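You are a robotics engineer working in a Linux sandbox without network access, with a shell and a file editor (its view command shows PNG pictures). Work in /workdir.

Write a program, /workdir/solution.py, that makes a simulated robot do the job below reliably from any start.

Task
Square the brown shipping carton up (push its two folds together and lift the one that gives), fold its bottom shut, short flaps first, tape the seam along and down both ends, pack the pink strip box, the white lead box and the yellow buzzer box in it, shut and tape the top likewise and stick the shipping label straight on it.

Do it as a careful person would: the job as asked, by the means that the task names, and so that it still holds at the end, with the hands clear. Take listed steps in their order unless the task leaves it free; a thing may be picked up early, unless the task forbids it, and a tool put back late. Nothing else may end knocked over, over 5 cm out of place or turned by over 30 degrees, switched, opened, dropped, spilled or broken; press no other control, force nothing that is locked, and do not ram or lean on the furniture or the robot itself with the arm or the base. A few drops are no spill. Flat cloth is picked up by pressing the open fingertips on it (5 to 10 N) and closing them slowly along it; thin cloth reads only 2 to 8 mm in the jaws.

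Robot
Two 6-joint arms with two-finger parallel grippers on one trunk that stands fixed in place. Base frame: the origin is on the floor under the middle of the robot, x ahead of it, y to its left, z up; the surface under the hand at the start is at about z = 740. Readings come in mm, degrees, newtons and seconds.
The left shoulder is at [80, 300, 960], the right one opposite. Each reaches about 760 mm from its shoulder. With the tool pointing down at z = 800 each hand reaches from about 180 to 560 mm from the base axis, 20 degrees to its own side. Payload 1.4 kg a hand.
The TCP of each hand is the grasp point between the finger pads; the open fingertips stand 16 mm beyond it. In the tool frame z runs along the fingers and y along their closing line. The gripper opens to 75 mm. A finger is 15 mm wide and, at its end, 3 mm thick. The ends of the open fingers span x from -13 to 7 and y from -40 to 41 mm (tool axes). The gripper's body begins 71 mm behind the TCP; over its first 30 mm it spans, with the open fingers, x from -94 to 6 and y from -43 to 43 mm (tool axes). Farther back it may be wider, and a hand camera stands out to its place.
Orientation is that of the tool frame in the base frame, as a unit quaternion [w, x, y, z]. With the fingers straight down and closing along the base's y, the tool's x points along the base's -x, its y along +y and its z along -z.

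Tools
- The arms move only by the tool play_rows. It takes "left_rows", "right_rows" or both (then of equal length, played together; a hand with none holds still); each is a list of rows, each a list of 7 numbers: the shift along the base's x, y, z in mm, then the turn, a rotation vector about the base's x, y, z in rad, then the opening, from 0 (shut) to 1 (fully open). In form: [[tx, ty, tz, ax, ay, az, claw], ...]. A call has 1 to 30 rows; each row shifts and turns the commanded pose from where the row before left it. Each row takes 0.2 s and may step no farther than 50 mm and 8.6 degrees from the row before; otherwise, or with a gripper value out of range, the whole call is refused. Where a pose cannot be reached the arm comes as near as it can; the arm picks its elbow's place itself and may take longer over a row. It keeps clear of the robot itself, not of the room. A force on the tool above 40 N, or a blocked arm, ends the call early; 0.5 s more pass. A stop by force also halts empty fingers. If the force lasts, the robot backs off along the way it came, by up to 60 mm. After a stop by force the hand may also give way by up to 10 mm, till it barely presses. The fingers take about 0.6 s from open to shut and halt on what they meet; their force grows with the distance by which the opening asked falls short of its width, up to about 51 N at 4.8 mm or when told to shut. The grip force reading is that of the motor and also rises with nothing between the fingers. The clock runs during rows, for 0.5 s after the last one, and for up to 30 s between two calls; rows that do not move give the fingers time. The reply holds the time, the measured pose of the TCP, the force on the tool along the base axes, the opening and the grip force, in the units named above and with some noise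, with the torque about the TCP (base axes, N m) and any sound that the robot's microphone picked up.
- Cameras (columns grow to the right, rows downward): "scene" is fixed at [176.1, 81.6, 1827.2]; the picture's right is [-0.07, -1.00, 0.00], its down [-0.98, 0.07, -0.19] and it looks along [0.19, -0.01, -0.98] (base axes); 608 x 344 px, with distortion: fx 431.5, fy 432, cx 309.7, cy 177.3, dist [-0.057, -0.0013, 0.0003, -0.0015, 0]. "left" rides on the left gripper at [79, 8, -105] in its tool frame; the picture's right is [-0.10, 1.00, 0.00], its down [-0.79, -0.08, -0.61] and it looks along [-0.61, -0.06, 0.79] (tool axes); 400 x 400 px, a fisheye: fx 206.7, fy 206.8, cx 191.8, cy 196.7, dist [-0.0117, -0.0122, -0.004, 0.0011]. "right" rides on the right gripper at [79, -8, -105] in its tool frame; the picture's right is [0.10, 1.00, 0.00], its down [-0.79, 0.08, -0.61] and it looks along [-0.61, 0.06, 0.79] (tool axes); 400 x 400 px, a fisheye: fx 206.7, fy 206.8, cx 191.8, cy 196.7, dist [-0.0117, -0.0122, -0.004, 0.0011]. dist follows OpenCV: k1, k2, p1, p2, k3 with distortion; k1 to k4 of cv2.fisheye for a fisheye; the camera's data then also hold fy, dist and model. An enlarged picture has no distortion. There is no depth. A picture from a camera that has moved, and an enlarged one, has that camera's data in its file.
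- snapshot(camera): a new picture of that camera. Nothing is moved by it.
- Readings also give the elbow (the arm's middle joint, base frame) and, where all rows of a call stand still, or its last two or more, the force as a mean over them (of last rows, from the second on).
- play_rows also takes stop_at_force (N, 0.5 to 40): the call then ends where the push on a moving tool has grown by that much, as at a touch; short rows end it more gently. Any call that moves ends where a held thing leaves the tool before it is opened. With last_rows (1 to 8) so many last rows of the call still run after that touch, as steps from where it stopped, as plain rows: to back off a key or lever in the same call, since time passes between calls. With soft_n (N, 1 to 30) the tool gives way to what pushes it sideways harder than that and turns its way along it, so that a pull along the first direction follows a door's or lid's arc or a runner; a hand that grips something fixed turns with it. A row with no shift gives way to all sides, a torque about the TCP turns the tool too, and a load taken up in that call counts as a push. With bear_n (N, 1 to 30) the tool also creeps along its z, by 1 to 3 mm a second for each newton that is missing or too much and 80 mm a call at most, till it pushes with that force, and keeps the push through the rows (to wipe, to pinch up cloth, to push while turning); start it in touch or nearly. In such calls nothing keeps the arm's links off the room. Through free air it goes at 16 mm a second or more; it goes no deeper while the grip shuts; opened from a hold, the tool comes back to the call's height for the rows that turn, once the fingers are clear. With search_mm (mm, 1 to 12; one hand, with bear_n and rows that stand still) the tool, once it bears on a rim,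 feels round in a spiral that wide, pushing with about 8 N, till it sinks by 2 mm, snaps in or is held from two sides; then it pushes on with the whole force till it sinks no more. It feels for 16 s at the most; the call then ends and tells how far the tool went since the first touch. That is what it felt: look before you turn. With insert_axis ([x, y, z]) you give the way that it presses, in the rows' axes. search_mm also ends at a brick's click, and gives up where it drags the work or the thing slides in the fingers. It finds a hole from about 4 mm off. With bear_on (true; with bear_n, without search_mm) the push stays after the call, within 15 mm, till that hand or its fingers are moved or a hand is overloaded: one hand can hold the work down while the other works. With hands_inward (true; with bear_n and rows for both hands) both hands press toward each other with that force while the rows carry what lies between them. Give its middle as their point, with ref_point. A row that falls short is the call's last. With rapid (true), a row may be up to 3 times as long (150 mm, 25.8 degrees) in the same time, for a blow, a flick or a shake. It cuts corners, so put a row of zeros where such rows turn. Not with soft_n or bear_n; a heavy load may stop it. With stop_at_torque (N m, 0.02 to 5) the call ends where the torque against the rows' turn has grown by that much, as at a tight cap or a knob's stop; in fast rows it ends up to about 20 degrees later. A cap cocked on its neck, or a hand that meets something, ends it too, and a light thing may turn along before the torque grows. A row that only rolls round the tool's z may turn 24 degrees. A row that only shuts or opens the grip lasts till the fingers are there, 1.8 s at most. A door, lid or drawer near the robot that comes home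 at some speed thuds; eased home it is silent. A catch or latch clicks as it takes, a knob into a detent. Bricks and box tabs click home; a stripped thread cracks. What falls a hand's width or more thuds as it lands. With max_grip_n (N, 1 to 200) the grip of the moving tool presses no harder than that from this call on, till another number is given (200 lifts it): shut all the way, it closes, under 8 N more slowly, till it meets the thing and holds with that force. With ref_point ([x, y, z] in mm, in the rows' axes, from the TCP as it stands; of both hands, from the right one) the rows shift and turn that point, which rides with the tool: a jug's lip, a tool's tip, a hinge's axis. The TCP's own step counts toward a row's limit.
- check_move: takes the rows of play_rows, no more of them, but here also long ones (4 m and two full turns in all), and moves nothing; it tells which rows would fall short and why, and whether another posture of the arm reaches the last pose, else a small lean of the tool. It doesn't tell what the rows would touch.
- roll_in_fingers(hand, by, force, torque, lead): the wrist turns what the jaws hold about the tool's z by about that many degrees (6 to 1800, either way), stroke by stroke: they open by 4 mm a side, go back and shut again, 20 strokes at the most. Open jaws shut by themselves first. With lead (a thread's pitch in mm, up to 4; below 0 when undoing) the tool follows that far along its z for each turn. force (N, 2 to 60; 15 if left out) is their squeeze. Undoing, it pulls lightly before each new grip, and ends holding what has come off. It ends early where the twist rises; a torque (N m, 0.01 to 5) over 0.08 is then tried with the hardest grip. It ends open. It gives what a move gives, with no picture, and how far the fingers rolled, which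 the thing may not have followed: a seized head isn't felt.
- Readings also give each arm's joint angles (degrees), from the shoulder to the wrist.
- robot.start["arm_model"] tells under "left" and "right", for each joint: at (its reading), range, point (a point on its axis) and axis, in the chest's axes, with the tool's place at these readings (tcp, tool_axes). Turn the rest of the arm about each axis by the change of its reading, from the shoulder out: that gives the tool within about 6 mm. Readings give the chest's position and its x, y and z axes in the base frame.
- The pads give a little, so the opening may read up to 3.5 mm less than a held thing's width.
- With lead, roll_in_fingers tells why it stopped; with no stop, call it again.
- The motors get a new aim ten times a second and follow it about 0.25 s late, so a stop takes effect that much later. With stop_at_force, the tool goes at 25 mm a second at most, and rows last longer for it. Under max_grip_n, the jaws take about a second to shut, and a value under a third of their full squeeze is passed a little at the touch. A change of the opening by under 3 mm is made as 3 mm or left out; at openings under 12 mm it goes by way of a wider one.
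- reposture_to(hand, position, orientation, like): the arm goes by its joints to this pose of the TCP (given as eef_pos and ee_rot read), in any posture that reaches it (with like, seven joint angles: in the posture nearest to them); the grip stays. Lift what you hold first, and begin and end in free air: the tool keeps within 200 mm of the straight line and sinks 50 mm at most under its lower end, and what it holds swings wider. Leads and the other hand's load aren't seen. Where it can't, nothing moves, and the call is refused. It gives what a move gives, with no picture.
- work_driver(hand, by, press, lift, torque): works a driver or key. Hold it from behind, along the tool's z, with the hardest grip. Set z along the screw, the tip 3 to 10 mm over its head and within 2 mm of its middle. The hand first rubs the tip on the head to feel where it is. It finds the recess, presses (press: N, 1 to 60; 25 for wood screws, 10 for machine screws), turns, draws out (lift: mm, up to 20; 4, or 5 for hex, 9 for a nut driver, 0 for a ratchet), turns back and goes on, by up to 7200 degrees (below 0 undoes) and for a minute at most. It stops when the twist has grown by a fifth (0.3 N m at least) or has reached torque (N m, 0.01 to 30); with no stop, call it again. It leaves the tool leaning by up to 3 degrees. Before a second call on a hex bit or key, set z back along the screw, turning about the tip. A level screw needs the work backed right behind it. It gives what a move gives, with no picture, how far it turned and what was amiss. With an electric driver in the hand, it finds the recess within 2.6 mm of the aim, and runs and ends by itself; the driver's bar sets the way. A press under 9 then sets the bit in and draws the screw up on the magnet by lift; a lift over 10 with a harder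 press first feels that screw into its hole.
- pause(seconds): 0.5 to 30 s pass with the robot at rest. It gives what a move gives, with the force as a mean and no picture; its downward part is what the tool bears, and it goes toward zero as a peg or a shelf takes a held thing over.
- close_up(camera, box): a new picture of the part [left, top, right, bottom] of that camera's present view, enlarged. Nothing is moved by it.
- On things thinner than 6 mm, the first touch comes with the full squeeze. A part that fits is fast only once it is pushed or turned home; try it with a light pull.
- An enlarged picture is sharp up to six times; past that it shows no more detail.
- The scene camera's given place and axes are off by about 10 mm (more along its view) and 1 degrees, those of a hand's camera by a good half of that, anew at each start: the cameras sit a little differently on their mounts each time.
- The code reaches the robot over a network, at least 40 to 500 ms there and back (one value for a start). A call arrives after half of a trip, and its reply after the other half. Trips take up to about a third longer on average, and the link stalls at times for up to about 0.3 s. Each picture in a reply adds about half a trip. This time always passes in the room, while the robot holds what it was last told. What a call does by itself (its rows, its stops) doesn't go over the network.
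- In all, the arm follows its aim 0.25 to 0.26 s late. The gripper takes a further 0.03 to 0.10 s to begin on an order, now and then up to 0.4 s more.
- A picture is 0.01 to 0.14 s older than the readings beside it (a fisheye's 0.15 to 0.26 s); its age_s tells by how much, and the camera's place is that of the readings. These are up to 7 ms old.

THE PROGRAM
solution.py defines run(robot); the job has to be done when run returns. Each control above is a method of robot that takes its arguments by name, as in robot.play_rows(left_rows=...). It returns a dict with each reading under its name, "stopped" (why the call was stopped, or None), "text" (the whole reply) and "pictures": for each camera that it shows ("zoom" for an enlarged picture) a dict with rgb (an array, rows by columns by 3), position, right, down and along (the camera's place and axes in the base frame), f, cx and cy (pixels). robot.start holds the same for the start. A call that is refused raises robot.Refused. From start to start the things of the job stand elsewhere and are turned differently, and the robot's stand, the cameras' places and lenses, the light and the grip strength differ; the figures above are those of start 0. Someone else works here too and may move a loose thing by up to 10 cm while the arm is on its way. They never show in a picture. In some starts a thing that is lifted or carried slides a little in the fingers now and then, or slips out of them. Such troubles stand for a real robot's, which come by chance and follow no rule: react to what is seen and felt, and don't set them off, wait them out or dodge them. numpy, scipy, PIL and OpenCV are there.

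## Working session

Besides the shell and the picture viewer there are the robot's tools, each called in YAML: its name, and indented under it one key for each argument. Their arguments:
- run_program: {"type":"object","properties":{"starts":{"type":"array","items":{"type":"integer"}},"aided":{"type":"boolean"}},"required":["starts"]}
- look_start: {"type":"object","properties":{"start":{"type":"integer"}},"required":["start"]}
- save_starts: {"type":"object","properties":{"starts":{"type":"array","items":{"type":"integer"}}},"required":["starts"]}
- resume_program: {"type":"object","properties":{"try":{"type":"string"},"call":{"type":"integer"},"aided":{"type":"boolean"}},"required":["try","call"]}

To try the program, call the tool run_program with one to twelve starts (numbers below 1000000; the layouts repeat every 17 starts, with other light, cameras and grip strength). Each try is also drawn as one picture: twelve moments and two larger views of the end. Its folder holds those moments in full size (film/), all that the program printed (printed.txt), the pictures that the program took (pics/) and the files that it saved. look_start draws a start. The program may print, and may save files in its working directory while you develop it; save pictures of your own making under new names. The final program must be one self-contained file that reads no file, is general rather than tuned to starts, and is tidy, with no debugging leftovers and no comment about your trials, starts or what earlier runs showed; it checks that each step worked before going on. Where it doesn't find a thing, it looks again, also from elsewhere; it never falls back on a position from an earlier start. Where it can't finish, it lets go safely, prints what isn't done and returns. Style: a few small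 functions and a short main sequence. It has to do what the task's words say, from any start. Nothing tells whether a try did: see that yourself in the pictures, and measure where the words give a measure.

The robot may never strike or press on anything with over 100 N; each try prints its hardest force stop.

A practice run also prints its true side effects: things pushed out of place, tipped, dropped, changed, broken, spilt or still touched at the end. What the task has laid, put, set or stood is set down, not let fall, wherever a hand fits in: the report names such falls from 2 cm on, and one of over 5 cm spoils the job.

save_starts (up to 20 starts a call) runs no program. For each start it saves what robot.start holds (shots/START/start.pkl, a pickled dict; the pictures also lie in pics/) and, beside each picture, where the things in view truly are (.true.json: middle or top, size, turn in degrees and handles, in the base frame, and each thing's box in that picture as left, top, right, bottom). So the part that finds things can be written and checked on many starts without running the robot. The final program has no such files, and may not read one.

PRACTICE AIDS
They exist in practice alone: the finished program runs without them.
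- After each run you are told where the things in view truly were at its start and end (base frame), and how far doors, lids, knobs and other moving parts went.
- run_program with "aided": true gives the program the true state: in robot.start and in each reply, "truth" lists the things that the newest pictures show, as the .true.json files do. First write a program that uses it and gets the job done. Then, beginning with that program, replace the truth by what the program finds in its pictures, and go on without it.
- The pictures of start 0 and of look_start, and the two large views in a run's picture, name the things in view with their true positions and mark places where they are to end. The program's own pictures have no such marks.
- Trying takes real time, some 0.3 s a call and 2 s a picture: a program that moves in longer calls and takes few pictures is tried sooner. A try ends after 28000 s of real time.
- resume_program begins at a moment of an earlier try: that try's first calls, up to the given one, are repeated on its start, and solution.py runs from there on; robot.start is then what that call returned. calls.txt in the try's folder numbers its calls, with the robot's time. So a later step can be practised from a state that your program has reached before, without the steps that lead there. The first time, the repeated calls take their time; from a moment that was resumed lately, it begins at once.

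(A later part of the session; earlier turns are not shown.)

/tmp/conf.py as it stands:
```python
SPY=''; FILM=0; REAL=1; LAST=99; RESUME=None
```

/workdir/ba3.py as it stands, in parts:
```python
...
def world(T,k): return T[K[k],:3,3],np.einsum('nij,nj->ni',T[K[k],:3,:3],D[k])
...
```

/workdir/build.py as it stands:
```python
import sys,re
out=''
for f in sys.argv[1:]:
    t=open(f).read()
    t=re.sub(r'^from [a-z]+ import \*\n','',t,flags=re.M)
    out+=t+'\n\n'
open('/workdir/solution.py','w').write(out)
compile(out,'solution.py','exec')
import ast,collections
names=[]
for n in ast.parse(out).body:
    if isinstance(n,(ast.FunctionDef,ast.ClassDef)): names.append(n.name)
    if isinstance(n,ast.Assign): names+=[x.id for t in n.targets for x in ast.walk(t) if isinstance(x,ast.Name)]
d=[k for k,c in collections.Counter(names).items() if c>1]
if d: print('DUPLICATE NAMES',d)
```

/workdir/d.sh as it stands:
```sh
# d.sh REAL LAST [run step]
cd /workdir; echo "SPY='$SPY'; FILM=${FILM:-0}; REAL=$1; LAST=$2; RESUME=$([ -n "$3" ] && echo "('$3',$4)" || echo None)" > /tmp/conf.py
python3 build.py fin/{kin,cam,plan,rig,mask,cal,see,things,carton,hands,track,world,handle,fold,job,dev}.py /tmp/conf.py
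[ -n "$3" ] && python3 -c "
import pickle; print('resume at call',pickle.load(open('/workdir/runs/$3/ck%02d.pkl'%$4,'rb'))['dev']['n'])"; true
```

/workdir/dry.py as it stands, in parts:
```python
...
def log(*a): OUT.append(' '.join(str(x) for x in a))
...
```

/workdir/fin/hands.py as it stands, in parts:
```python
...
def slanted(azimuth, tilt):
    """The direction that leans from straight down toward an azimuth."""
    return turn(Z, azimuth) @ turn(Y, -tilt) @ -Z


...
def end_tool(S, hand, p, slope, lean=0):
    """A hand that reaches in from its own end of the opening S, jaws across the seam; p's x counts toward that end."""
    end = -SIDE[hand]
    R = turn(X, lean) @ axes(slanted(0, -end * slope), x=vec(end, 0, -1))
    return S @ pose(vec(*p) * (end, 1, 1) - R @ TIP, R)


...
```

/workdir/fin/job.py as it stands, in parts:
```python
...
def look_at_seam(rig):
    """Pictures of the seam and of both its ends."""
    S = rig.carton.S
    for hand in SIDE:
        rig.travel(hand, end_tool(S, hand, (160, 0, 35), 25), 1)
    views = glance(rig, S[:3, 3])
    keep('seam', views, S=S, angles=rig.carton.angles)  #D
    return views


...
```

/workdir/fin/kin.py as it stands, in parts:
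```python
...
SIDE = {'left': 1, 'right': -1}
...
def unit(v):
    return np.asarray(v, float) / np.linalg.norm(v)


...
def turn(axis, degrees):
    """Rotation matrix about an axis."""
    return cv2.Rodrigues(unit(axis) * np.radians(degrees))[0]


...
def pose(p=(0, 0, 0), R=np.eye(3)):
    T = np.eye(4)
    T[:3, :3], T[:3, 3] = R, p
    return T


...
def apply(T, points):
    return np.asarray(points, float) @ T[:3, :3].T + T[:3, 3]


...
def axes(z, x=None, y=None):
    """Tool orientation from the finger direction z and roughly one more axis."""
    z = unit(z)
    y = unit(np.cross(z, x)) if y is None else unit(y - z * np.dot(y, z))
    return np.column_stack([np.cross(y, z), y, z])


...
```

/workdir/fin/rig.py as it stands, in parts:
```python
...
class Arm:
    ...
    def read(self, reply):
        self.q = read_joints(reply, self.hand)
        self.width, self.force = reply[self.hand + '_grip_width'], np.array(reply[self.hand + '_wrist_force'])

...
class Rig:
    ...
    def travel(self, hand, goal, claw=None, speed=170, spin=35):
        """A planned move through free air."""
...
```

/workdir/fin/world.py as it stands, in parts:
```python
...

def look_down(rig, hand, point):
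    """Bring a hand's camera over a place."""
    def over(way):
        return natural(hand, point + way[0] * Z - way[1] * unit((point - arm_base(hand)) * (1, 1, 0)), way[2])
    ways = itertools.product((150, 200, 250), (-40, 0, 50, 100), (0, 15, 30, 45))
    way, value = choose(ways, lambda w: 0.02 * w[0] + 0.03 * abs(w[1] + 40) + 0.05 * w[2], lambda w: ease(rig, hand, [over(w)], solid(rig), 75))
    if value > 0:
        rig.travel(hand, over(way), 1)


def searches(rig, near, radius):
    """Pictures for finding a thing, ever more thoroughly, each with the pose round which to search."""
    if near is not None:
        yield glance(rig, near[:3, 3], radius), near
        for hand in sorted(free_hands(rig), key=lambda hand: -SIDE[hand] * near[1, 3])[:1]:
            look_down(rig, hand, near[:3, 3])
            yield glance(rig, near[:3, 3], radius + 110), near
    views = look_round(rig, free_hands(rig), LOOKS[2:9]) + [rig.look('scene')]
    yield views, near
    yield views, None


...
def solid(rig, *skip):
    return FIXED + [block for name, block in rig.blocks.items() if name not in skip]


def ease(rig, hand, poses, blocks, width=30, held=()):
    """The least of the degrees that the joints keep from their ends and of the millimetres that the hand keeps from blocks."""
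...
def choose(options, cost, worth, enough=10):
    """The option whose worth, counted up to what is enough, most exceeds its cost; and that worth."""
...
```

```bash
cd /workdir; python3 - <<'E'
p='/workdir/fin/world.py'; s=open(p).read()
i=s.index("def look_down("); j=s.index("def searches(")
s=s[:i]+'''def bring_camera(rig, hand, point, facing=Z):
    """Bring a hand's camera to where it sees a place that faces this way."""
    def viewpoint(way):
        sight = slanted(*way[:2])
        R = axes(sight, x=turn(sight, way[2]) @ -Z) @ turn(Y, 18)
        return pose(point - way[3] * sight - R @ (79, 0, -105), R)
    ways = itertools.product(range(-180, 180, 20), (15, 35, 50, 62), (0, -40, 40, -80, 80), (230, 280, 340))
    way, value = choose(ways, lambda w: 25 * (1 + slanted(*w[:2]) @ facing) + 0.02 * w[3], lambda w: ease(rig, hand, [viewpoint(w)], solid(rig), 75))
    log('camera', hand, way, '%.0f %.2f' % (value, -slanted(*way[:2]) @ facing))  #D
    if value > 0:
        rig.travel(hand, viewpoint(way), 1)


'''+s[j:]
s=s.replace("look_down(rig, hand, near[:3, 3])","bring_camera(rig, hand, near[:3, 3])")
open(p,'w').write(s)
p='/workdir/fin/job.py'; s=open(p).read()
s=s.replace("rig.travel(hand, end_tool(S, hand, (160, 0, 35), 25), 1)","bring_camera(rig, hand, apply(S, (-SIDE[hand] * 114, 0, -10)), S[:3, :3] @ unit((-SIDE[hand], 0, 0.6)))")
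open(p,'w').write(s)
p='/workdir/build.py'; s=open(p).read()
s=s.replace("if c>1]","if c>1 and k!='run']")
open(p,'w').write(s)
E
bash d.sh 1 99; bash dall.sh; grep -c . /tmp/all.txt; grep "camera" /tmp/all.txt | sort | uniq -c | sort -rn | head -30; grep "FAIL\|Trace\|Error\|drag\|gun stand\|####" /tmp/all.txt
```

```text
0: [tape_sea] camera left (-40, 62, 0, 230) 10 1.00; [tape_sea] camera right (80, 50, 0, 230) 10 0.71; [tape_sea] camera left (-60, 62, 0, 230) 10 0.99; [tape_sea] camera right (100, 50, 0, 230) 10 0.92; [stick_la] camera left (-100, 62, 0, 230) 10 0.99; [stick_la] camera right (80, 62, 0, 230) 10 0.99;
1: [tape_sea] camera left (-40, 62, 0, 230) 10 1.00; [tape_sea] camera right (80, 50, 0, 230) 10 0.71; [tape_sea] camera left (-20, 62, 0, 230) 10 0.99; [tape_sea] camera right (100, 50, 0, 230) 8 0.74; [stick_la] camera left (-100, 62, 0, 230) 10 0.99; [stick_la] camera right (80, 62, 0, 230) 10 0.99;
2: [erect] parking yellow (180, -20, -50, 0) 3; [tape_sea] camera left (-40, 62, 0, 230) 10 1.00; [tape_sea] camera right (80, 35, -40, 230) 10 0.64; [fold_lon] UNREACHABLE left [474. 241. 912.] (([ 11.,  48.,  70.,  90., -66., 118.]), (-2.2946106781222824)); [tape_sea] camera left (-20, 62, 0, 230) 10 0.99; [tape_sea] camera right (100, 15, -40, 230) 10 0.64; [stick_la] camera left (-100, 62, 0, 230) 10 0.99; [stick_la] camera right (80, 62, 0, 230) 10 0.99;
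3: [tape_sea] camera left (-40, 62, 0, 230) 10 1.00; [tape_sea] camera right (80, 35, -40, 230) 10 0.64; [fold_lon] UNREACHABLE left [474. 241. 912.] (([ 11.,  48.,  70.,  90., -66., 118.]), (-2.2946106781222824)); [tape_sea] camera left (-40, 62, 0, 230) 10 1.00; [tape_sea] camera right (100, 35, 0, 230) 7 0.82; [stick_la] camera left (-100, 62, 0, 230) 10 0.99; [stick_la] camera right (80, 62, 0, 230) 10 0.99;
4: [tape_sea] camera left (-40, 62, 0, 230) 10 1.00; [tape_sea] camera right (80, 50, 0, 230) 10 0.71; [tape_sea] camera left (-40, 62, 0, 230) 10 1.00; [tape_sea] camera right (100, 50, 0, 230) 7 0.81; [stick_la] camera left (-100, 62, 0, 230) 10 0.99; [stick_la] camera right (80, 62, 0, 230) 10 0.99;
5: [tape_sea] camera left (-40, 62, 0, 230) 10 1.00; [tape_sea] camera right (80, 50, 0, 230) 10 0.71; [tape_sea] camera left (-40, 62, 0, 230) 10 1.00; [tape_sea] camera right (100, 35, 0, 230) 9 0.82; [stick_la] camera left (-100, 62, 0, 230) 10 0.99; [stick_la] camera right (80, 62, 0, 230) 10 0.99;
6: [tape_sea] camera left (-40, 62, 0, 230) 10 1.00; [tape_sea] camera right (80, 50, 0, 230) 10 0.71; [tape_sea] camera left (-40, 62, 0, 230) 10 1.00; [tape_sea] camera right (100, 50, 0, 230) 7 0.81; [stick_la] camera left (-100, 62, 0, 230) 10 0.99; [stick_la] camera right (80, 62, 0, 230) 10 0.99;
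7: [tape_sea] camera left (-40, 62, 0, 230) 10 1.00; [tape_sea] camera right (80, 50, 0, 230) 10 0.71; [tape_sea] camera left (-40, 62, 0, 230) 10 1.00; [tape_sea] camera right (100, 50, 0, 230) 8 0.81; [stick_la] camera left (-100, 62, 0, 230) 10 0.99; [stick_la] camera right (80, 62, 0, 230) 10 0.99;
8: [tape_sea] camera left (-40, 62, 0, 230) 10 1.00; [tape_sea] camera right (80, 50, 0, 230) 10 0.71; [tape_sea] camera left (-40, 62, 0, 230) 10 1.00; [tape_sea] camera right (100, 35, 0, 230) 9 0.82; [stick_la] camera left (-100, 62, 0, 230) 10 0.99; [stick_la] camera right (80, 62, 0, 230) 10 0.99;
9: [tape_sea] camera left (-60, 62, 0, 230) 10 0.99; [tape_sea] camera right (80, 50, 0, 230) 10 0.78; [tape_sea] site (-40, 0, 0) worth 2; [tape_sea] camera left (-40, 62, 0, 230) 10 1.00; [tape_sea] camera right (100, 50, 0, 230) 10 0.87; [stick_la] camera left (-100, 62, 0, 230) 10 0.99; [stick_la] camera right (80, 62, 0, 230) 10 0.99;
10: [tape_sea] camera left (-40, 62, 0, 230) 10 1.00; [tape_sea] camera right (80, 50, 0, 230) 10 0.71; [tape_sea] camera left (-40, 62, 0, 230) 10 1.00; [tape_sea] camera right (100, 35, 0, 230) 9 0.82; [stick_la] camera left (-100, 62, 0, 230) 10 0.99; [stick_la] camera right (80, 62, 0, 230) 10 0.99;
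11: [tape_sea] camera left (-40, 62, 0, 230) 10 1.00; [tape_sea] camera right (80, 50, 0, 230) 10 0.71; [tape_sea] camera left (-40, 62, 0, 230) 10 1.00; [tape_sea] camera right (100, 50, 0, 230) 7 0.81; [stick_la] camera left (-100, 62, 0, 230) 10 0.99; [stick_la] camera right (80, 62, 0, 230) 10 0.99;
12: [tape_sea] camera left (-40, 62, 0, 230) 10 1.00; [tape_sea] camera right (80, 50, 0, 230) 10 0.71; [tape_sea] camera left (-40, 62, 0, 230) 10 1.00; [tape_sea] camera right (100, 50, 0, 230) 8 0.81; [stick_la] camera left (-100, 62, 0, 230) 10 0.99; [stick_la] camera right (80, 62, 0, 230) 10 0.99;
13: [tape_sea] camera left (-40, 62, 0, 230) 10 1.00; [tape_sea] camera right (80, 50, 0, 230) 10 0.71; [tape_sea] camera left (-40, 62, 0, 230) 10 1.00; [tape_sea] camera right (100, 50, 0, 230) 10 0.87; [stick_la] label grip (0, 46) 4.752894452272699; [stick_la] camera left (-100, 62, 0, 230) 10 0.99; [stick_la] camera right (80, 62, 0, 230) 10 0.99;
14: [tape_sea] camera left (-40, 62, 0, 230) 10 1.00; [tape_sea] camera right (80, 50, 0, 230) 10 0.71; [tape_sea] camera left (-40, 62, 0, 230) 10 1.00; [tape_sea] camera right (100, 50, 0, 230) 10 0.87; [stick_la] camera left (-100, 62, 0, 230) 10 0.99; [stick_la] camera right (80, 62, 0, 230) 10 0.99;
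15: [erect] site (-70, -20, 0) worth 0; [tape_sea] camera left (-40, 62, 0, 230) 10 1.00; [tape_sea] camera right (80, 50, 0, 230) 10 0.71; [tape_sea] camera left (-40, 62, 0, 230) 10 1.00; [tape_sea] camera right (100, 50, 0, 230) 8 0.81; [stick_la] camera left (-100, 62, 0, 230) 10 0.99; [stick_la] camera right (80, 62, 0, 230) 10 0.99;
16: [tape_sea] camera left (-40, 62, 0, 230) 10 1.00; [tape_sea] camera right (80, 50, 0, 230) 10 0.71; [tape_sea] camera left (-40, 62, 0, 230) 10 1.00; [tape_sea] camera right (100, 50, 0, 230) 10 0.87; [stick_la] camera left (-100, 62, 0, 230) 10 0.99; [stick_la] camera right (80, 62, 0, 230) 10 0.99;
519
     30 camera left (-40, 62, 0, 230) 10 1.00
     17 camera right (80, 62, 0, 230) 10 0.99
     17 camera left (-100, 62, 0, 230) 10 0.99
     14 camera right (80, 50, 0, 230) 10 0.71
      4 camera right (100, 50, 0, 230) 10 0.87
      3 camera right (100, 50, 0, 230) 8 0.81
      3 camera right (100, 50, 0, 230) 7 0.81
      3 camera right (100, 35, 0, 230) 9 0.82
      2 camera right (80, 35, -40, 230) 10 0.64
      2 camera left (-60, 62, 0, 230) 10 0.99
      2 camera left (-20, 62, 0, 230) 10 0.99
      1 camera right (80, 50, 0, 230) 10 0.78
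      1 camera right (100, 50, 0, 230) 8 0.74
      1 camera right (100, 50, 0, 230) 10 0.92
      1 camera right (100, 35, 0, 230) 7 0.82
      1 camera right (100, 15, -40, 230) 10 0.64
#### layout 0 edge 209 wall 654 foot [610. 146.]
gun stand (0, -40, 60) -115 -> 10
#### layout 1 edge 279 wall 607 foot [745. -14.]
gun stand (0, 0, 40) -68 -> 10
#### layout 2 edge 311 wall 505 foot [779. -44.]
gun stand (-60, 40, 20) -14 -> 10
#### layout 3 edge 315 wall 609 foot [768. 100.]
gun stand (0, 0, 30) -46 -> 10
#### layout 4 edge 229 wall 562 foot [673. -47.]
gun stand (0, -40, 30) -7 -> 10
#### layout 5 edge 225 wall 456 foot [ 625. -112.]
gun stand (-40, 0, 20) -11 -> 10
#### layout 6 edge 277 wall 558 foot [724. -22.]
gun stand (-40, -20, 20) -7 -> 10
#### layout 7 edge 169 wall 563 foot [633.  -8.]
gun stand (0, 0, 20) -22 -> 10
#### layout 8 edge 269 wall 515 foot [637. -54.]
gun stand (-40, 0, 30) -56 -> 10
#### layout 9 edge 135 wall 556 foot [480.  33.]
#### layout 10 edge 272 wall 611 foot [658.  55.]
gun stand (-20, 0, 20) -28 -> 10
#### layout 11 edge 173 wall 551 foot [612. -23.]
gun stand (-20, -20, 20) -7 -> 10
#### layout 12 edge 224 wall 562 foot [699.  52.]
gun stand (0, 0, 40) -55 -> 10
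#### layout 13 edge 129 wall 511 foot [572. -17.]
gun stand (-20, 0, 10) -6 -> 10
#### layout 14 edge 178 wall 517 foot [627. -68.]
gun stand (-20, 0, 20) -27 -> 10
#### layout 15 edge 133 wall 598 foot [588.   3.]
gun stand (-20, -20, 20) -41 -> 10
#### layout 16 edge 132 wall 460 foot [570. -87.]
gun stand (0, -20, 0) -7 -> 10
```

```bash
cd /workdir; bash d.sh 1 99; rm -rf runs/0[0-8]*_start*/looks runs/0[0-8]*_start*/pics
```

```text
(no output)
```

run_program:
  starts: [17,18,19,20,21,23,24,25,26,30,32,33]
  aided: true

```text
start 17: the program ran to its end; ended at 813 s after 550 calls; force stops 0; side effects: none; picture: runs/119_start17/film.png
truly, at the start (base frame, mm): pink strip box middle [420.0, 270.0, 758.0], turned 171.0 degrees; brown shipping carton inside top [348.0, 84.0, 818.0], turned -87.0 degrees; white lead box middle [317.0, 406.0, 759.0], turned -175.0 degrees; yellow buzzer box middle [477.0, 471.0, 757.0], turned 65.0 degrees; shipping label middle [613.0, -229.0, 815.0], turned -101.0 degrees; brown shipping carton back bottom flap middle [311.0, -68.0, 751.0], turned to 0.0 degrees (shut 90.0, open 0.0); brown shipping carton front bottom flap middle [303.0, 81.0, 742.0], turned to 0.0 degrees (shut 90.0, open 0.0); brown shipping carton back wall middle [400.0, -64.0, 751.0], turned to 178.0 degrees (shut 90.0, open 0.0); brown shipping carton left bottom flap middle [306.0, 117.0, 748.0], turned to 0.0 degrees (shut 90.0, open 0.0); brown shipping carton left wall middle [390.0, 121.0, 748.0], turned to 2.0 degrees (shut 90.0, open 0.0); brown shipping carton left top flap middle [475.0, 126.0, 748.0], turned to 0.0 degrees (shut 90.0, open 0.0); brown shipping carton back top flap middle [489.0, -59.0, 751.0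], turned to 0.0 degrees (shut 90.0, open 0.0); brown shipping carton front top flap middle [481.0, 91.0, 742.0], turned to 0.0 degrees (shut 90.0, open 0.0); leaflet middle [710.0, 144.0, 873.0], turned -80.0 degrees
truly, at the end (base frame, mm): brown shipping carton middle [345.0, 4.0, 866.0], turned -84.0 degrees; pink strip box middle [467.0, 361.0, 758.0], turned -178.0 degrees; brown shipping carton inside top [421.0, 13.0, 911.0], turned -84.0 degrees; white lead box middle [317.0, 406.0, 759.0], turned -175.0 degrees; yellow buzzer box middle [477.0, 471.0, 757.0], turned 65.0 degrees; shipping label middle [613.0, -229.0, 815.0], turned -101.0 degrees; brown shipping carton right wall middle [434.0, -102.0, 866.0], turned to 87.4 degrees (shut 90.0, open 0.0); brown shipping carton right bottom flap middle [431.0, -64.0, 913.0], turned to 89.9 degrees (shut 90.0, open 0.0); brown shipping carton left wall middle [409.0, 121.0, 866.0], turned to 87.4 degrees (shut 90.0, open 0.0); brown shipping carton left bottom flap middle [412.0, 83.0, 913.0], turned to 89.9 degrees (shut 90.0, open 0.0); brown shipping carton right top flap middle [434.0, -102.0, 782.0], turned to -0.0 degrees (shut 90.0, open 0.0); brown shipping carton front bottom flap middle [383.0, 9.0, 917.0], turned to 90.2 degrees (shut 90.0, open 0.0); red tape gun middle [550.0, -436.0, 769.0], turned 47.0 degrees; brown shipping carton left top flap middle [409.0, 121.0, 782.0], turned to -0.1 degrees (shut 90.0, open 0.0); brown shipping carton back bottom flap middle [460.0, 10.0, 917.0], turned to 90.2 degrees (shut 90.0, open 0.0); label feeder middle [638.0, -234.0, 777.0], turned -101.0 degrees
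truly, parts that move: brown shipping carton back bottom flap turns from 90 (shut) to 0 (open) degrees: 0 at the start, -6.6 to 90.3 on the way, 90.2 at the end; brown shipping carton front bottom flap turns from 90 (shut) to 0 (open) degrees: 0 at the start, -1.2 to 90.3 on the way, 90.2 at the end; brown shipping carton back wall turns from 90 (shut) to 0 (open) degrees: 178 at the start, 56.3 to 178 on the way, 92.6 at the end; brown shipping carton left bottom flap turns from 90 (shut) to 0 (open) degrees: 0 at the start, 0 to 121.1 on the way, 89.9 at the end; brown shipping carton left wall turns from 90 (shut) to 0 (open) degrees: 2 at the start, 2 to 123.7 on the way, 87.4 at the end; brown shipping carton left top flap turns from 90 (shut) to 0 (open) degrees: 0 at the start, -0.1 to 0 on the way, -0.1 at the end; brown shipping carton back top flap turns from 90 (shut) to 0 (open) degrees: 0 at the start, -1.6 to 2.8 on the way, 1.1 at the end; brown shipping carton front top flap turns from 90 (shut) to 0 (open) degrees: 0 at the start, -1.2 to 1.8 on the way, 0.6 at the end

start 18: the program ran to its end; ended at 717 s after 455 calls; force stops 0; side effects: none; picture: runs/119_start18/film.png
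truly, at the start (base frame, mm): pink strip box middle [407.0, 228.0, 758.0], turned -69.0 degrees; brown shipping carton inside top [370.0, 24.0, 818.0], turned -85.0 degrees; white lead box middle [398.0, 392.0, 759.0], turned -108.0 degrees; yellow buzzer box middle [522.0, 283.0, 757.0], turned -89.0 degrees; shipping label middle [536.0, -283.0, 815.0], turned -85.0 degrees; red tape gun middle [537.0, -466.0, 769.0], turned 0.0 degrees; brown shipping carton left bottom flap middle [327.0, 56.0, 748.0], turned to 0.0 degrees (shut 90.0, open 0.0); brown shipping carton left wall middle [412.0, 63.0, 748.0], turned to 2.0 degrees (shut 90.0, open 0.0); brown shipping carton front bottom flap middle [326.0, 21.0, 742.0], turned to 0.0 degrees (shut 90.0, open 0.0); label feeder middle [562.0, -281.0, 777.0], turned -85.0 degrees; brown shipping carton left top flap middle [496.0, 69.0, 748.0], turned to 0.0 degrees (shut 90.0, open 0.0); brown shipping carton right bottom flap middle [344.0, -164.0, 744.0], turned to -0.0 degrees (shut 90.0, open 0.0); brown shipping carton right wall middle [429.0, -157.0, 744.0], turned to 2.0 degrees (shut 90.0, open 0.0); brown shipping carton front top flap middle [503.0, 35.0, 742.0], turned to 0.0 degrees (shut 90.0, open 0.0); brown shipping carton back bottom flap middle [338.0, -129.0, 751.0], turned to 0.0 degrees (shut 90.0, open 0.0); brown shipping carton back wall middle [426.0, -122.0, 751.0], turned to 178.0 degrees (shut 90.0, open 0.0)
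truly, at the end (base frame, mm): brown shipping carton middle [287.0, -117.0, 866.0], turned -72.0 degrees; pink strip box middle [354.0, 489.0, 758.0], turned 0.0 degrees; brown shipping carton inside top [360.0, -93.0, 911.0], turned -72.0 degrees; white lead box middle [398.0, 392.0, 759.0], turned -108.0 degrees; yellow buzzer box middle [513.0, 387.0, 757.0], turned 0.0 degrees; shipping label middle [536.0, -283.0, 815.0], turned -85.0 degrees; brown shipping carton right bottom flap middle [395.0, -199.0, 951.0], turned to 0.0 degrees (shut 90.0, open 0.0); brown shipping carton front bottom flap middle [287.0, -117.0, 955.0], turned to 0.1 degrees (shut 90.0, open 0.0); brown shipping carton right wall middle [395.0, -199.0, 866.0], turned to 90.0 degrees (shut 90.0, open 0.0); brown shipping carton right top flap middle [395.0, -199.0, 782.0], turned to -0.0 degrees (shut 90.0, open 0.0); brown shipping carton back bottom flap middle [436.0, -68.0, 955.0], turned to -4.1 degrees (shut 90.0, open 0.0); brown shipping carton left bottom flap middle [327.0, 11.0, 951.0], turned to 3.9 degrees (shut 90.0, open 0.0); brown shipping carton back wall middle [433.0, -69.0, 866.0], turned to 90.0 degrees (shut 90.0, open 0.0); brown shipping carton front top flap middle [288.0, -116.0, 778.0], turned to 0.6 degrees (shut 90.0, open 0.0); label feeder middle [562.0, -281.0, 777.0], turned -85.0 degrees; brown shipping carton left wall middle [326.0, 14.0, 866.0], turned to 90.0 degrees (shut 90.0, open 0.0)
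truly, parts that move: brown shipping carton left bottom flap turns from 90 (shut) to 0 (open) degrees: 0 at the start, 0 to 16.7 on the way, 3.9 at the end; brown shipping carton left wall turns from 90 (shut) to 0 (open) degrees: 2 at the start, 2 to 125.7 on the way, 90 at the end; brown shipping carton front bottom flap turns from 90 (shut) to 0 (open) degrees: 0 at the start, 0 to 0.1 on the way, 0.1 at the end; brown shipping carton left top flap turns from 90 (shut) to 0 (open) degrees: 0 at the start, 0 to 0 on the way, -0 at the end; brown shipping carton right bottom flap turns from 90 (shut) to 0 (open) degrees: -0 at the start, -0 to 0.1 on the way, 0 at the end; brown shipping carton right wall turns from 90 (shut) to 0 (open) degrees: 2 at the start, 2 to 125.7 on the way, 90 at the end; brown shipping carton front top flap turns from 90 (shut) to 0 (open) degrees: 0 at the start, -0.7 to 1.5 on the way, 0.6 at the end; brown shipping carton back bottom flap turns from 90 (shut) to 0 (open) degrees: 0 at the start, -7 to 0.6 on the way, -4.1 at the end

start 19: the program ran to its end; ended at 2324 s after 2361 calls; force stops 3, the hardest at 40 N; side effects: ship carton back top is still touched; picture: runs/119_start19/film.png
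truly, at the start (base frame, mm): pink strip box middle [428.0, 278.0, 758.0], turned 28.0 degrees; brown shipping carton inside top [414.0, -21.0, 818.0], turned -72.0 degrees; white lead box middle [602.0, 291.0, 759.0], turned 30.0 degrees; yellow buzzer box middle [696.0, 48.0, 757.0], turned 9.0 degrees; shipping label middle [652.0, -299.0, 815.0], turned -115.0 degrees; brown shipping carton back bottom flap middle [418.0, -178.0, 751.0], turned to 0.0 degrees (shut 90.0, open 0.0); brown shipping carton front bottom flap middle [372.0, -35.0, 742.0], turned to 0.0 degrees (shut 90.0, open 0.0); brown shipping carton left bottom flap middle [365.0, 0.0, 748.0], turned to 0.0 degrees (shut 90.0, open 0.0); brown shipping carton back wall middle [502.0, -150.0, 751.0], turned to 178.0 degrees (shut 90.0, open 0.0); brown shipping carton left wall middle [446.0, 26.0, 748.0], turned to 2.0 degrees (shut 90.0, open 0.0); brown shipping carton left top flap middle [527.0, 52.0, 748.0], turned to 0.0 degrees (shut 90.0, open 0.0); brown shipping carton back top flap middle [587.0, -123.0, 751.0], turned to 0.0 degrees (shut 90.0, open 0.0); brown shipping carton front top flap middle [541.0, 19.0, 742.0], turned to 0.0 degrees (shut 90.0, open 0.0)
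truly, at the end (base frame, mm): brown shipping carton middle [328.0, -216.0, 741.0], turned 90.0 degrees; pink strip box middle [428.0, 389.0, 758.0], turned -2.0 degrees; brown shipping carton inside top [347.0, -216.0, 828.0], turned 90.0 degrees; white lead box middle [592.0, 395.0, 759.0], turned 78.0 degrees; yellow buzzer box middle [674.0, 291.0, 757.0], turned 0.0 degrees; shipping label middle [652.0, -299.0, 815.0], turned -115.0 degrees; brown shipping carton back wall middle [281.0, -209.0, 887.0], turned to 92.6 degrees (shut 90.0, open 0.0); brown shipping carton left wall middle [304.0, -324.0, 814.0], turned to 87.4 degrees (shut 90.0, open 0.0); brown shipping carton back bottom flap middle [345.0, -209.0, 868.0], turned to 83.5 degrees (shut 90.0, open 0.0); brown shipping carton back top flap middle [196.0, -209.0, 860.0], turned to 0.6 degrees (shut 90.0, open 0.0); brown shipping carton left top flap middle [223.0, -324.0, 788.0], turned to 0.3 degrees (shut 90.0, open 0.0); brown shipping carton front bottom flap middle [370.0, -216.0, 794.0], turned to 81.2 degrees (shut 90.0, open 0.0); brown shipping carton right bottom flap middle [348.0, -139.0, 830.0], turned to 89.5 degrees (shut 90.0, open 0.0); brown shipping carton right wall middle [304.0, -101.0, 814.0], turned to 87.4 degrees (shut 90.0, open 0.0); brown shipping carton front top flap middle [243.0, -216.0, 714.0], turned to 0.5 degrees (shut 90.0, open 0.0); brown shipping carton right top flap middle [223.0, -101.0, 788.0], turned to 0.7 degrees (shut 90.0, open 0.0)
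truly, parts that move: brown shipping carton back bottom flap turns from 90 (shut) to 0 (open) degrees: 0 at the start, -7.3 to 90.3 on the way, 83.5 at the end; brown shipping carton front bottom flap turns from 90 (shut) to 0 (open) degrees: 0 at the start, -2.7 to 90.3 on the way, 81.2 at the end; brown shipping carton left bottom flap turns from 90 (shut) to 0 (open) degrees: 0 at the start, 0 to 112.3 on the way, 89.5 at the end; brown shipping carton back wall turns from 90 (shut) to 0 (open) degrees: 178 at the start, 61.9 to 178 on the way, 92.6 at the end; brown shipping carton left wall turns from 90 (shut) to 0 (open) degrees: 2 at the start, 2 to 118.1 on the way, 87.4 at the end; brown shipping carton left top flap turns from 90 (shut) to 0 (open) degrees: 0 at the start, -0.5 to 2.6 on the way, 0.3 at the end; brown shipping carton back top flap turns from 90 (shut) to 0 (open) degrees: 0 at the start, -0.9 to 6.2 on the way, 0.6 at the end; brown shipping carton front top flap turns from 90 (shut) to 0 (open) degrees: 0 at the start, -4.2 to 7.2 on the way, 0.5 at the end

start 20: the program ran to its end; ended at 1249 s after 1027 calls; force stops 0; side effects: none; picture: runs/119_start20/film.png
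truly, at the start (base frame, mm): brown shipping carton middle [473.0, 3.0, 742.0], turned -68.0 degrees; pink strip box middle [478.0, 205.0, 758.0], turned -170.0 degrees; brown shipping carton inside top [432.0, -14.0, 818.0], turned -68.0 degrees; white lead box middle [465.0, 385.0, 759.0], turned 92.0 degrees; yellow buzzer box middle [602.0, 216.0, 757.0], turned -68.0 degrees; shipping label middle [712.0, -279.0, 815.0], turned -95.0 degrees; brown shipping carton left bottom flap middle [381.0, 3.0, 748.0], turned to 0.0 degrees (shut 90.0, open 0.0); brown shipping carton front bottom flap middle [391.0, -31.0, 742.0], turned to 0.0 degrees (shut 90.0, open 0.0); brown shipping carton back bottom flap middle [449.0, -169.0, 751.0], turned to 0.0 degrees (shut 90.0, open 0.0); brown shipping carton left wall middle [460.0, 36.0, 748.0], turned to 2.0 degrees (shut 90.0, open 0.0); brown shipping carton back wall middle [531.0, -135.0, 751.0], turned to 178.0 degrees (shut 90.0, open 0.0); brown shipping carton left top flap middle [538.0, 68.0, 748.0], turned to 0.0 degrees (shut 90.0, open 0.0); brown shipping carton front top flap middle [555.0, 37.0, 742.0], turned to 0.0 degrees (shut 90.0, open 0.0); brown shipping carton back top flap middle [613.0, -101.0, 751.0], turned to 0.0 degrees (shut 90.0, open 0.0)
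truly, at the end (base frame, mm): brown shipping carton middle [498.0, 31.0, 792.0], turned -85.0 degrees; shipping label middle [386.0, 27.0, 845.0], turned 6.0 degrees; brown shipping carton left top flap middle [417.0, 94.0, 839.0], turned to 89.8 degrees (shut 90.0, open 0.0); brown shipping carton left wall middle [412.0, 132.0, 792.0], turned to 87.4 degrees (shut 90.0, open 0.0); brown shipping carton right top flap middle [427.0, -53.0, 839.0], turned to 89.8 degrees (shut 90.0, open 0.0); brown shipping carton right wall middle [432.0, -91.0, 792.0], turned to 87.4 degrees (shut 90.0, open 0.0); red tape gun middle [549.0, -474.0, 769.0], turned 9.0 degrees; brown shipping carton back top flap middle [384.0, 14.0, 843.0], turned to 90.1 degrees (shut 90.0, open 0.0); brown shipping carton front top flap middle [460.0, 27.0, 843.0], turned to 90.1 degrees (shut 90.0, open 0.0); brown shipping carton back wall middle [346.0, 11.0, 792.0], turned to 92.6 degrees (shut 90.0, open 0.0)
truly, parts that move: brown shipping carton left bottom flap turns from 90 (shut) to 0 (open) degrees: 0 at the start, 0 to 121.1 on the way, 89.7 at the end; brown shipping carton front bottom flap turns from 90 (shut) to 0 (open) degrees: 0 at the start, -1.5 to 90.3 on the way, 90 at the end; brown shipping carton back bottom flap turns from 90 (shut) to 0 (open) degrees: 0 at the start, -7.3 to 90.3 on the way, 90 at the end; brown shipping carton left wall turns from 90 (shut) to 0 (open) degrees: 2 at the start, 2 to 121.7 on the way, 87.4 at the end; brown shipping carton back wall turns from 90 (shut) to 0 (open) degrees: 178 at the start, 58.3 to 178 on the way, 92.6 at the end; brown shipping carton left top flap turns from 90 (shut) to 0 (open) degrees: 0 at the start, -0.9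 to 126.7 on the way, 89.8 at the end; brown shipping carton front top flap turns from 90 (shut) to 0 (open) degrees: 0 at the start, -8 to 90.3 on the way, 90.1 at the end; brown shipping carton back top flap turns from 90 (shut) to 0 (open) degrees: 0 at the start, -1.6 to 90.3 on the way, 90.1 at the end

start 21: the program ran to its end; ended at 1621 s after 1052 calls; force stops 0; side effects: none; picture: runs/119_start21/film.png
truly, at the start (base frame, mm): brown shipping carton middle [352.0, -39.0, 742.0], turned -93.0 degrees; pink strip box middle [332.0, 260.0, 758.0], turned -99.0 degrees; brown shipping carton inside top [307.0, -36.0, 818.0], turned -93.0 degrees; white lead box middle [472.0, 308.0, 759.0], turned -8.0 degrees; yellow buzzer box middle [512.0, 147.0, 757.0], turned 146.0 degrees; shipping label middle [500.0, -328.0, 815.0], turned -99.0 degrees; brown shipping carton back wall middle [343.0, -189.0, 751.0], turned to 178.0 degrees (shut 90.0, open 0.0); brown shipping carton back bottom flap middle [254.0, -184.0, 751.0], turned to 0.0 degrees (shut 90.0, open 0.0); brown shipping carton front bottom flap middle [263.0, -34.0, 742.0], turned to 0.0 degrees (shut 90.0, open 0.0); brown shipping carton left wall middle [354.0, -4.0, 748.0], turned to 2.0 degrees (shut 90.0, open 0.0); brown shipping carton left bottom flap middle [269.0, 1.0, 748.0], turned to 0.0 degrees (shut 90.0, open 0.0); brown shipping carton back top flap middle [432.0, -194.0, 751.0], turned to 0.0 degrees (shut 90.0, open 0.0); brown shipping carton front top flap middle [440.0, -44.0, 742.0], turned to 0.0 degrees (shut 90.0, open 0.0); brown shipping carton left top flap middle [438.0, -9.0, 748.0], turned to 0.0 degrees (shut 90.0, open 0.0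); label feeder middle [525.0, -332.0, 777.0], turned -99.0 degrees
truly, at the end (base frame, mm): brown shipping carton middle [481.0, 35.0, 792.0], turned -83.0 degrees; shipping label middle [368.0, 20.0, 845.0], turned 5.0 degrees; brown shipping carton left top flap middle [398.0, 95.0, 839.0], turned to 89.8 degrees (shut 90.0, open 0.0); label feeder middle [525.0, -332.0, 777.0], turned -99.0 degrees; brown shipping carton left wall middle [392.0, 133.0, 792.0], turned to 87.5 degrees (shut 90.0, open 0.0); brown shipping carton right top flap middle [413.0, -51.0, 839.0], turned to 89.8 degrees (shut 90.0, open 0.0); brown shipping carton right wall middle [419.0, -89.0, 792.0], turned to 87.5 degrees (shut 90.0, open 0.0); red tape gun middle [540.0, -468.0, 769.0], turned 5.0 degrees; brown shipping carton back top flap middle [368.0, 14.0, 843.0], turned to 90.1 degrees (shut 90.0, open 0.0); brown shipping carton front top flap middle [443.0, 30.0, 843.0], turned to 90.1 degrees (shut 90.0, open 0.0); brown shipping carton back wall middle [330.0, 10.0, 792.0], turned to 92.5 degrees (shut 90.0, open 0.0)
truly, parts that move: brown shipping carton back wall turns from 90 (shut) to 0 (open) degrees: 178 at the start, 60.2 to 178 on the way, 92.5 at the end; brown shipping carton back bottom flap turns from 90 (shut) to 0 (open) degrees: 0 at the start, -7.1 to 90.3 on the way, 90 at the end; brown shipping carton front bottom flap turns from 90 (shut) to 0 (open) degrees: 0 at the start, -1.1 to 90.3 on the way, 90 at the end; brown shipping carton left wall turns from 90 (shut) to 0 (open) degrees: 2 at the start, 2 to 119.8 on the way, 87.5 at the end; brown shipping carton left bottom flap turns from 90 (shut) to 0 (open) degrees: 0 at the start, 0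 to 122 on the way, 89.7 at the end; brown shipping carton back top flap turns from 90 (shut) to 0 (open) degrees: 0 at the start, -1.5 to 90.3 on the way, 90.1 at the end; brown shipping carton front top flap turns from 90 (shut) to 0 (open) degrees: 0 at the start, -3.9 to 90.3 on the way, 90.1 at the end; brown shipping carton left top flap turns from 90 (shut) to 0 (open) degrees: 0 at the start, -1 to 125.4 on the way, 89.8 at the end

start 23: the program ran to its end; ended at 582 s after 493 calls; force stops 0; side effects: none; picture: runs/119_start23/film.png
truly, at the start (base frame, mm): pink strip box middle [410.0, 195.0, 758.0], turned -4.0 degrees; brown shipping carton inside top [455.0, 20.0, 818.0], turned -102.0 degrees; white lead box middle [444.0, 337.0, 759.0], turned -58.0 degrees; yellow buzzer box middle [650.0, 171.0, 757.0], turned -48.0 degrees; shipping label middle [605.0, -350.0, 815.0], turned -90.0 degrees; brown shipping carton back bottom flap middle [380.0, -117.0, 751.0], turned to 0.0 degrees (shut 90.0, open 0.0); brown shipping carton back wall middle [467.0, -136.0, 751.0], turned to 178.0 degrees (shut 90.0, open 0.0); brown shipping carton left bottom flap middle [422.0, 63.0, 748.0], turned to 0.0 degrees (shut 90.0, open 0.0); brown shipping carton front bottom flap middle [411.0, 29.0, 742.0], turned to 0.0 degrees (shut 90.0, open 0.0); brown shipping carton back top flap middle [554.0, -154.0, 751.0], turned to 0.0 degrees (shut 90.0, open 0.0); brown shipping carton left wall middle [505.0, 45.0, 748.0], turned to 2.0 degrees (shut 90.0, open 0.0); brown shipping carton front top flap middle [585.0, -8.0, 742.0], turned to 0.0 degrees (shut 90.0, open 0.0); brown shipping carton left top flap middle [589.0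, 28.0, 748.0], turned to 0.0 degrees (shut 90.0, open 0.0); label feeder middle [631.0, -350.0, 777.0], turned -90.0 degrees; red tape gun middle [494.0, -476.0, 769.0], turned 10.0 degrees
truly, at the end (base frame, mm): brown shipping carton middle [289.0, -152.0, 866.0], turned -82.0 degrees; pink strip box middle [343.0, 354.0, 758.0], turned -18.0 degrees; brown shipping carton inside top [365.0, -141.0, 911.0], turned -82.0 degrees; white lead box middle [419.0, 419.0, 759.0], turned -37.0 degrees; yellow buzzer box middle [636.0, 283.0, 757.0], turned -27.0 degrees; shipping label middle [605.0, -350.0, 815.0], turned -90.0 degrees; brown shipping carton right bottom flap middle [380.0, -256.0, 951.0], turned to -1.1 degrees (shut 90.0, open 0.0); brown shipping carton right wall middle [380.0, -256.0, 866.0], turned to 87.2 degrees (shut 90.0, open 0.0); brown shipping carton front bottom flap middle [288.0, -152.0, 955.0], turned to -0.6 degrees (shut 90.0, open 0.0); brown shipping carton back bottom flap middle [444.0, -138.0, 955.0], turned to -2.6 degrees (shut 90.0, open 0.0); brown shipping carton right top flap middle [380.0, -256.0, 782.0], turned to -0.0 degrees (shut 90.0, open 0.0); brown shipping carton back wall middle [442.0, -138.0, 866.0], turned to 92.8 degrees (shut 90.0, open 0.0); brown shipping carton left bottom flap middle [350.0, -35.0, 951.0], turned to 1.7 degrees (shut 90.0, open 0.0); brown shipping carton front top flap middle [289.0, -152.0, 778.0], turned to 0.3 degrees (shut 90.0, open 0.0); brown shipping carton left wall middle [350.0, -34.0, 866.0], turned to 87.2 degrees (shut 90.0, open 0.0); brown shipping carton back top flap middle [442.0, -138.0, 778.0], turned to 0.0 degrees (shut 90.0, open 0.0)
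truly, parts that move: brown shipping carton back bottom flap turns from 90 (shut) to 0 (open) degrees: 0 at the start, -4.5 to 1.6 on the way, -2.6 at the end; brown shipping carton back wall turns from 90 (shut) to 0 (open) degrees: 178 at the start, 50.5 to 178 on the way, 92.8 at the end; brown shipping carton left bottom flap turns from 90 (shut) to 0 (open) degrees: 0 at the start, 0 to 13.5 on the way, 1.7 at the end; brown shipping carton front bottom flap turns from 90 (shut) to 0 (open) degrees: 0 at the start, -0.7 to 0.1 on the way, -0.6 at the end; brown shipping carton back top flap turns from 90 (shut) to 0 (open) degrees: 0 at the start, -0.5 to 0.4 on the way, 0 at the end; brown shipping carton left wall turns from 90 (shut) to 0 (open) degrees: 2 at the start, 2 to 129.5 on the way, 87.2 at the end; brown shipping carton front top flap turns from 90 (shut) to 0 (open) degrees: 0 at the start, -1.2 to 6.4 on the way, 0.3 at the end; brown shipping carton left top flap turns from 90 (shut) to 0 (open) degrees: 0 at the start, -1.3 to 0 on the way, -0.9 at the end

start 24: the program ran to its end; ended at 1633 s after 1046 calls; force stops 0; side effects: none; picture: runs/119_start24/film.png
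truly, at the start (base frame, mm): pink strip box middle [428.0, 331.0, 758.0], turned -49.0 degrees; brown shipping carton inside top [259.0, 68.0, 818.0], turned -70.0 degrees; white lead box middle [260.0, 283.0, 759.0], turned -154.0 degrees; yellow buzzer box middle [570.0, -63.0, 757.0], turned -151.0 degrees; shipping label middle [524.0, -335.0, 815.0], turned -85.0 degrees; brown shipping carton left top flap middle [368.0, 146.0, 748.0], turned to 0.0 degrees (shut 90.0, open 0.0); brown shipping carton left wall middle [288.0, 116.0, 748.0], turned to 2.0 degrees (shut 90.0, open 0.0); brown shipping carton front top flap middle [384.0, 114.0, 742.0], turned to 0.0 degrees (shut 90.0, open 0.0); red tape gun middle [381.0, -492.0, 769.0], turned 3.0 degrees; brown shipping carton left bottom flap middle [209.0, 87.0, 748.0], turned to 0.0 degrees (shut 90.0, open 0.0); brown shipping carton front bottom flap middle [217.0, 53.0, 742.0], turned to 0.0 degrees (shut 90.0, open 0.0); brown shipping carton back top flap middle [436.0, -26.0, 751.0], turned to 0.0 degrees (shut 90.0, open 0.0); brown shipping carton back wall middle [353.0, -57.0, 751.0], turned to 178.0 degrees (shut 90.0, open 0.0); label feeder middle [550.0, -333.0, 777.0], turned -85.0 degrees; brown shipping carton back bottom flap middle [269.0, -88.0, 751.0], turned to 0.0 degrees (shut 90.0, open 0.0); brown shipping carton right bottom flap middle [285.0, -119.0, 744.0], turned to -0.0 degrees (shut 90.0, open 0.0)
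truly, at the end (base frame, mm): brown shipping carton middle [490.0, 19.0, 792.0], turned -87.0 degrees; shipping label middle [376.0, 11.0, 846.0], turned 2.0 degrees; red tape gun middle [380.0, -493.0, 769.0], turned 2.0 degrees; brown shipping carton left top flap middle [411.0, 86.0, 839.0], turned to 89.8 degrees (shut 90.0, open 0.0); brown shipping carton left wall middle [407.0, 124.0, 792.0], turned to 87.4 degrees (shut 90.0, open 0.0); label feeder middle [550.0, -333.0, 777.0], turned -85.0 degrees; brown shipping carton right top flap middle [416.0, -62.0, 839.0], turned to 89.8 degrees (shut 90.0, open 0.0); brown shipping carton right wall middle [420.0, -100.0, 792.0], turned to 87.4 degrees (shut 90.0, open 0.0); brown shipping carton back top flap middle [375.0, 6.0, 843.0], turned to 90.1 degrees (shut 90.0, open 0.0); brown shipping carton front top flap middle [452.0, 17.0, 843.0], turned to 90.1 degrees (shut 90.0, open 0.0); brown shipping carton back wall middle [337.0, 4.0, 792.0], turned to 92.6 degrees (shut 90.0, open 0.0)
truly, parts that move: brown shipping carton left top flap turns from 90 (shut) to 0 (open) degrees: 0 at the start, 0 to 128 on the way, 89.8 at the end; brown shipping carton left wall turns from 90 (shut) to 0 (open) degrees: 2 at the start, 2 to 120.9 on the way, 87.4 at the end; brown shipping carton front top flap turns from 90 (shut) to 0 (open) degrees: 0 at the start, -7.2 to 90.3 on the way, 90.1 at the end; brown shipping carton left bottom flap turns from 90 (shut) to 0 (open) degrees: 0 at the start, 0 to 124.3 on the way, 89.7 at the end; brown shipping carton front bottom flap turns from 90 (shut) to 0 (open) degrees: 0 at the start, -1.2 to 90.3 on the way, 90 at the end; brown shipping carton back top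 flap turns from 90 (shut) to 0 (open) degrees: 0 at the start, -0.9 to 90.3 on the way, 90.1 at the end; brown shipping carton back wall turns from 90 (shut) to 0 (open) degrees: 178 at the start, 59.1 to 178 on the way, 92.6 at the end; brown shipping carton back bottom flap turns from 90 (shut) to 0 (open) degrees: 0 at the start, -6.8 to 90.3 on the way, 90 at the end

start 25: the program ran to its end; ended at 1193 s after 1008 calls; force stops 0; side effects: none; picture: runs/119_start25/film.png
truly, at the start (base frame, mm): pink strip box middle [443.0, 120.0, 758.0], turned -47.0 degrees; brown shipping carton inside top [451.0, -77.0, 818.0], turned -121.0 degrees; white lead box middle [483.0, 330.0, 759.0], turned 63.0 degrees; yellow buzzer box middle [647.0, 233.0, 757.0], turned 43.0 degrees; shipping label middle [688.0, -386.0, 815.0], turned -82.0 degrees; red tape gun middle [483.0, -482.0, 769.0], turned 0.0 degrees; brown shipping carton left bottom flap middle [434.0, -26.0, 748.0], turned to 0.0 degrees (shut 90.0, open 0.0); brown shipping carton front bottom flap middle [413.0, -54.0, 742.0], turned to 0.0 degrees (shut 90.0, open 0.0); brown shipping carton right wall middle [395.0, -259.0, 744.0], turned to 2.0 degrees (shut 90.0, open 0.0); brown shipping carton left wall middle [507.0, -69.0, 748.0], turned to 2.0 degrees (shut 90.0, open 0.0); brown shipping carton back top flap middle [490.0, -274.0, 751.0], turned to 0.0 degrees (shut 90.0, open 0.0); brown shipping carton back wall middle [413.0, -228.0, 751.0], turned to 178.0 degrees (shut 90.0, open 0.0); brown shipping carton right bottom flap middle [322.0, -216.0, 744.0], turned to -0.0 degrees (shut 90.0, open 0.0); brown shipping carton back bottom flap middle [337.0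, -183.0, 751.0], turned to 0.0 degrees (shut 90.0, open 0.0); brown shipping carton left top flap middle [581.0, -112.0, 748.0], turned to 0.0 degrees (shut 90.0, open 0.0)
truly, at the end (base frame, mm): brown shipping carton middle [497.0, 28.0, 792.0], turned -84.0 degrees; shipping label middle [388.0, 16.0, 845.0], turned 1.0 degrees; brown shipping carton left top flap middle [415.0, 90.0, 839.0], turned to 89.8 degrees (shut 90.0, open 0.0); brown shipping carton left wall middle [410.0, 128.0, 792.0], turned to 87.5 degrees (shut 90.0, open 0.0); red tape gun middle [484.0, -486.0, 769.0], turned 0.0 degrees; brown shipping carton right top flap middle [427.0, -57.0, 839.0], turned to 89.8 degrees (shut 90.0, open 0.0); brown shipping carton right wall middle [432.0, -95.0, 792.0], turned to 87.5 degrees (shut 90.0, open 0.0); brown shipping carton back top flap middle [383.0, 10.0, 843.0], turned to 90.2 degrees (shut 90.0, open 0.0); brown shipping carton front top flap middle [459.0, 24.0, 843.0], turned to 90.2 degrees (shut 90.0, open 0.0); brown shipping carton back wall middle [345.0, 6.0, 792.0], turned to 92.5 degrees (shut 90.0, open 0.0)
truly, parts that move: brown shipping carton left bottom flap turns from 90 (shut) to 0 (open) degrees: 0 at the start, 0 to 124.2 on the way, 89.7 at the end; brown shipping carton front bottom flap turns from 90 (shut) to 0 (open) degrees: 0 at the start, -1.1 to 90.3 on the way, 90 at the end; brown shipping carton right wall turns from 90 (shut) to 0 (open) degrees: 2 at the start, 2 to 122 on the way, 87.5 at the end; brown shipping carton left wall turns from 90 (shut) to 0 (open) degrees: 2 at the start, 2 to 122 on the way, 87.5 at the end; brown shipping carton back top flap turns from 90 (shut) to 0 (open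) degrees: 0 at the start, -2 to 90.3 on the way, 90.2 at the end; brown shipping carton back wall turns from 90 (shut) to 0 (open) degrees: 178 at the start, 58 to 178 on the way, 92.5 at the end; brown shipping carton right bottom flap turns from 90 (shut) to 0 (open) degrees: -0 at the start, -0 to 124.6 on the way, 89.7 at the end; brown shipping carton back bottom flap turns from 90 (shut) to 0 (open) degrees: 0 at the start, -7.2 to 90.3 on the way, 90 at the end

start 26: the program ran to its end; ended at 3019 s after 1975 calls; force stops 0; side effects: none; picture: runs/119_start26/film.png
truly, at the start (base frame, mm): brown shipping carton middle [339.0, -27.0, 742.0], turned -94.0 degrees; pink strip box middle [303.0, 176.0, 758.0], turned -9.0 degrees; brown shipping carton inside top [295.0, -24.0, 818.0], turned -94.0 degrees; white lead box middle [240.0, 327.0, 759.0], turned -108.0 degrees; yellow buzzer box middle [400.0, 366.0, 757.0], turned 80.0 degrees; shipping label middle [544.0, -361.0, 815.0], turned -96.0 degrees; brown shipping carton left bottom flap middle [257.0, 14.0, 748.0], turned to 0.0 degrees (shut 90.0, open 0.0); brown shipping carton front bottom flap middle [251.0, -21.0, 742.0], turned to 0.0 degrees (shut 90.0, open 0.0); brown shipping carton left wall middle [342.0, 8.0, 748.0], turned to 2.0 degrees (shut 90.0, open 0.0); brown shipping carton back bottom flap middle [241.0, -171.0, 751.0], turned to 0.0 degrees (shut 90.0, open 0.0); brown shipping carton back wall middle [329.0, -177.0, 751.0], turned to 178.0 degrees (shut 90.0, open 0.0); brown shipping carton right bottom flap middle [242.0, -206.0, 744.0], turned to -0.0 degrees (shut 90.0, open 0.0); brown shipping carton left top flap middle [427.0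, 2.0, 748.0], turned to 0.0 degrees (shut 90.0, open 0.0); brown shipping carton front top flap middle [428.0, -33.0, 742.0], turned to 0.0 degrees (shut 90.0, open 0.0); brown shipping carton right wall middle [327.0, -212.0, 744.0], turned to 2.0 degrees (shut 90.0, open 0.0); brown shipping carton back top flap middle [418.0, -183.0, 751.0], turned to 0.0 degrees (shut 90.0, open 0.0)
truly, at the end (base frame, mm): brown shipping carton middle [455.0, 20.0, 792.0], turned -77.0 degrees; shipping label middle [350.0, 2.0, 845.0], turned 7.0 degrees; red tape gun middle [328.0, -483.0, 769.0], turned 26.0 degrees; brown shipping carton left top flap middle [365.0, 73.0, 839.0], turned to 89.9 degrees (shut 90.0, open 0.0); brown shipping carton left wall middle [355.0, 110.0, 792.0], turned to 88.8 degrees (shut 90.0, open 0.0); brown shipping carton right top flap middle [396.0, -71.0, 839.0], turned to 89.9 degrees (shut 90.0, open 0.0); brown shipping carton right wall middle [405.0, -108.0, 792.0], turned to 88.8 degrees (shut 90.0, open 0.0); label feeder middle [569.0, -363.0, 777.0], turned -96.0 degrees; brown shipping carton front top flap middle [418.0, 11.0, 843.0], turned to 90.1 degrees (shut 90.0, open 0.0); brown shipping carton back top flap middle [343.0, -9.0, 843.0], turned to 90.2 degrees (shut 90.0, open 0.0); brown shipping carton back wall middle [306.0, -17.0, 792.0], turned to 91.2 degrees (shut 90.0, open 0.0)
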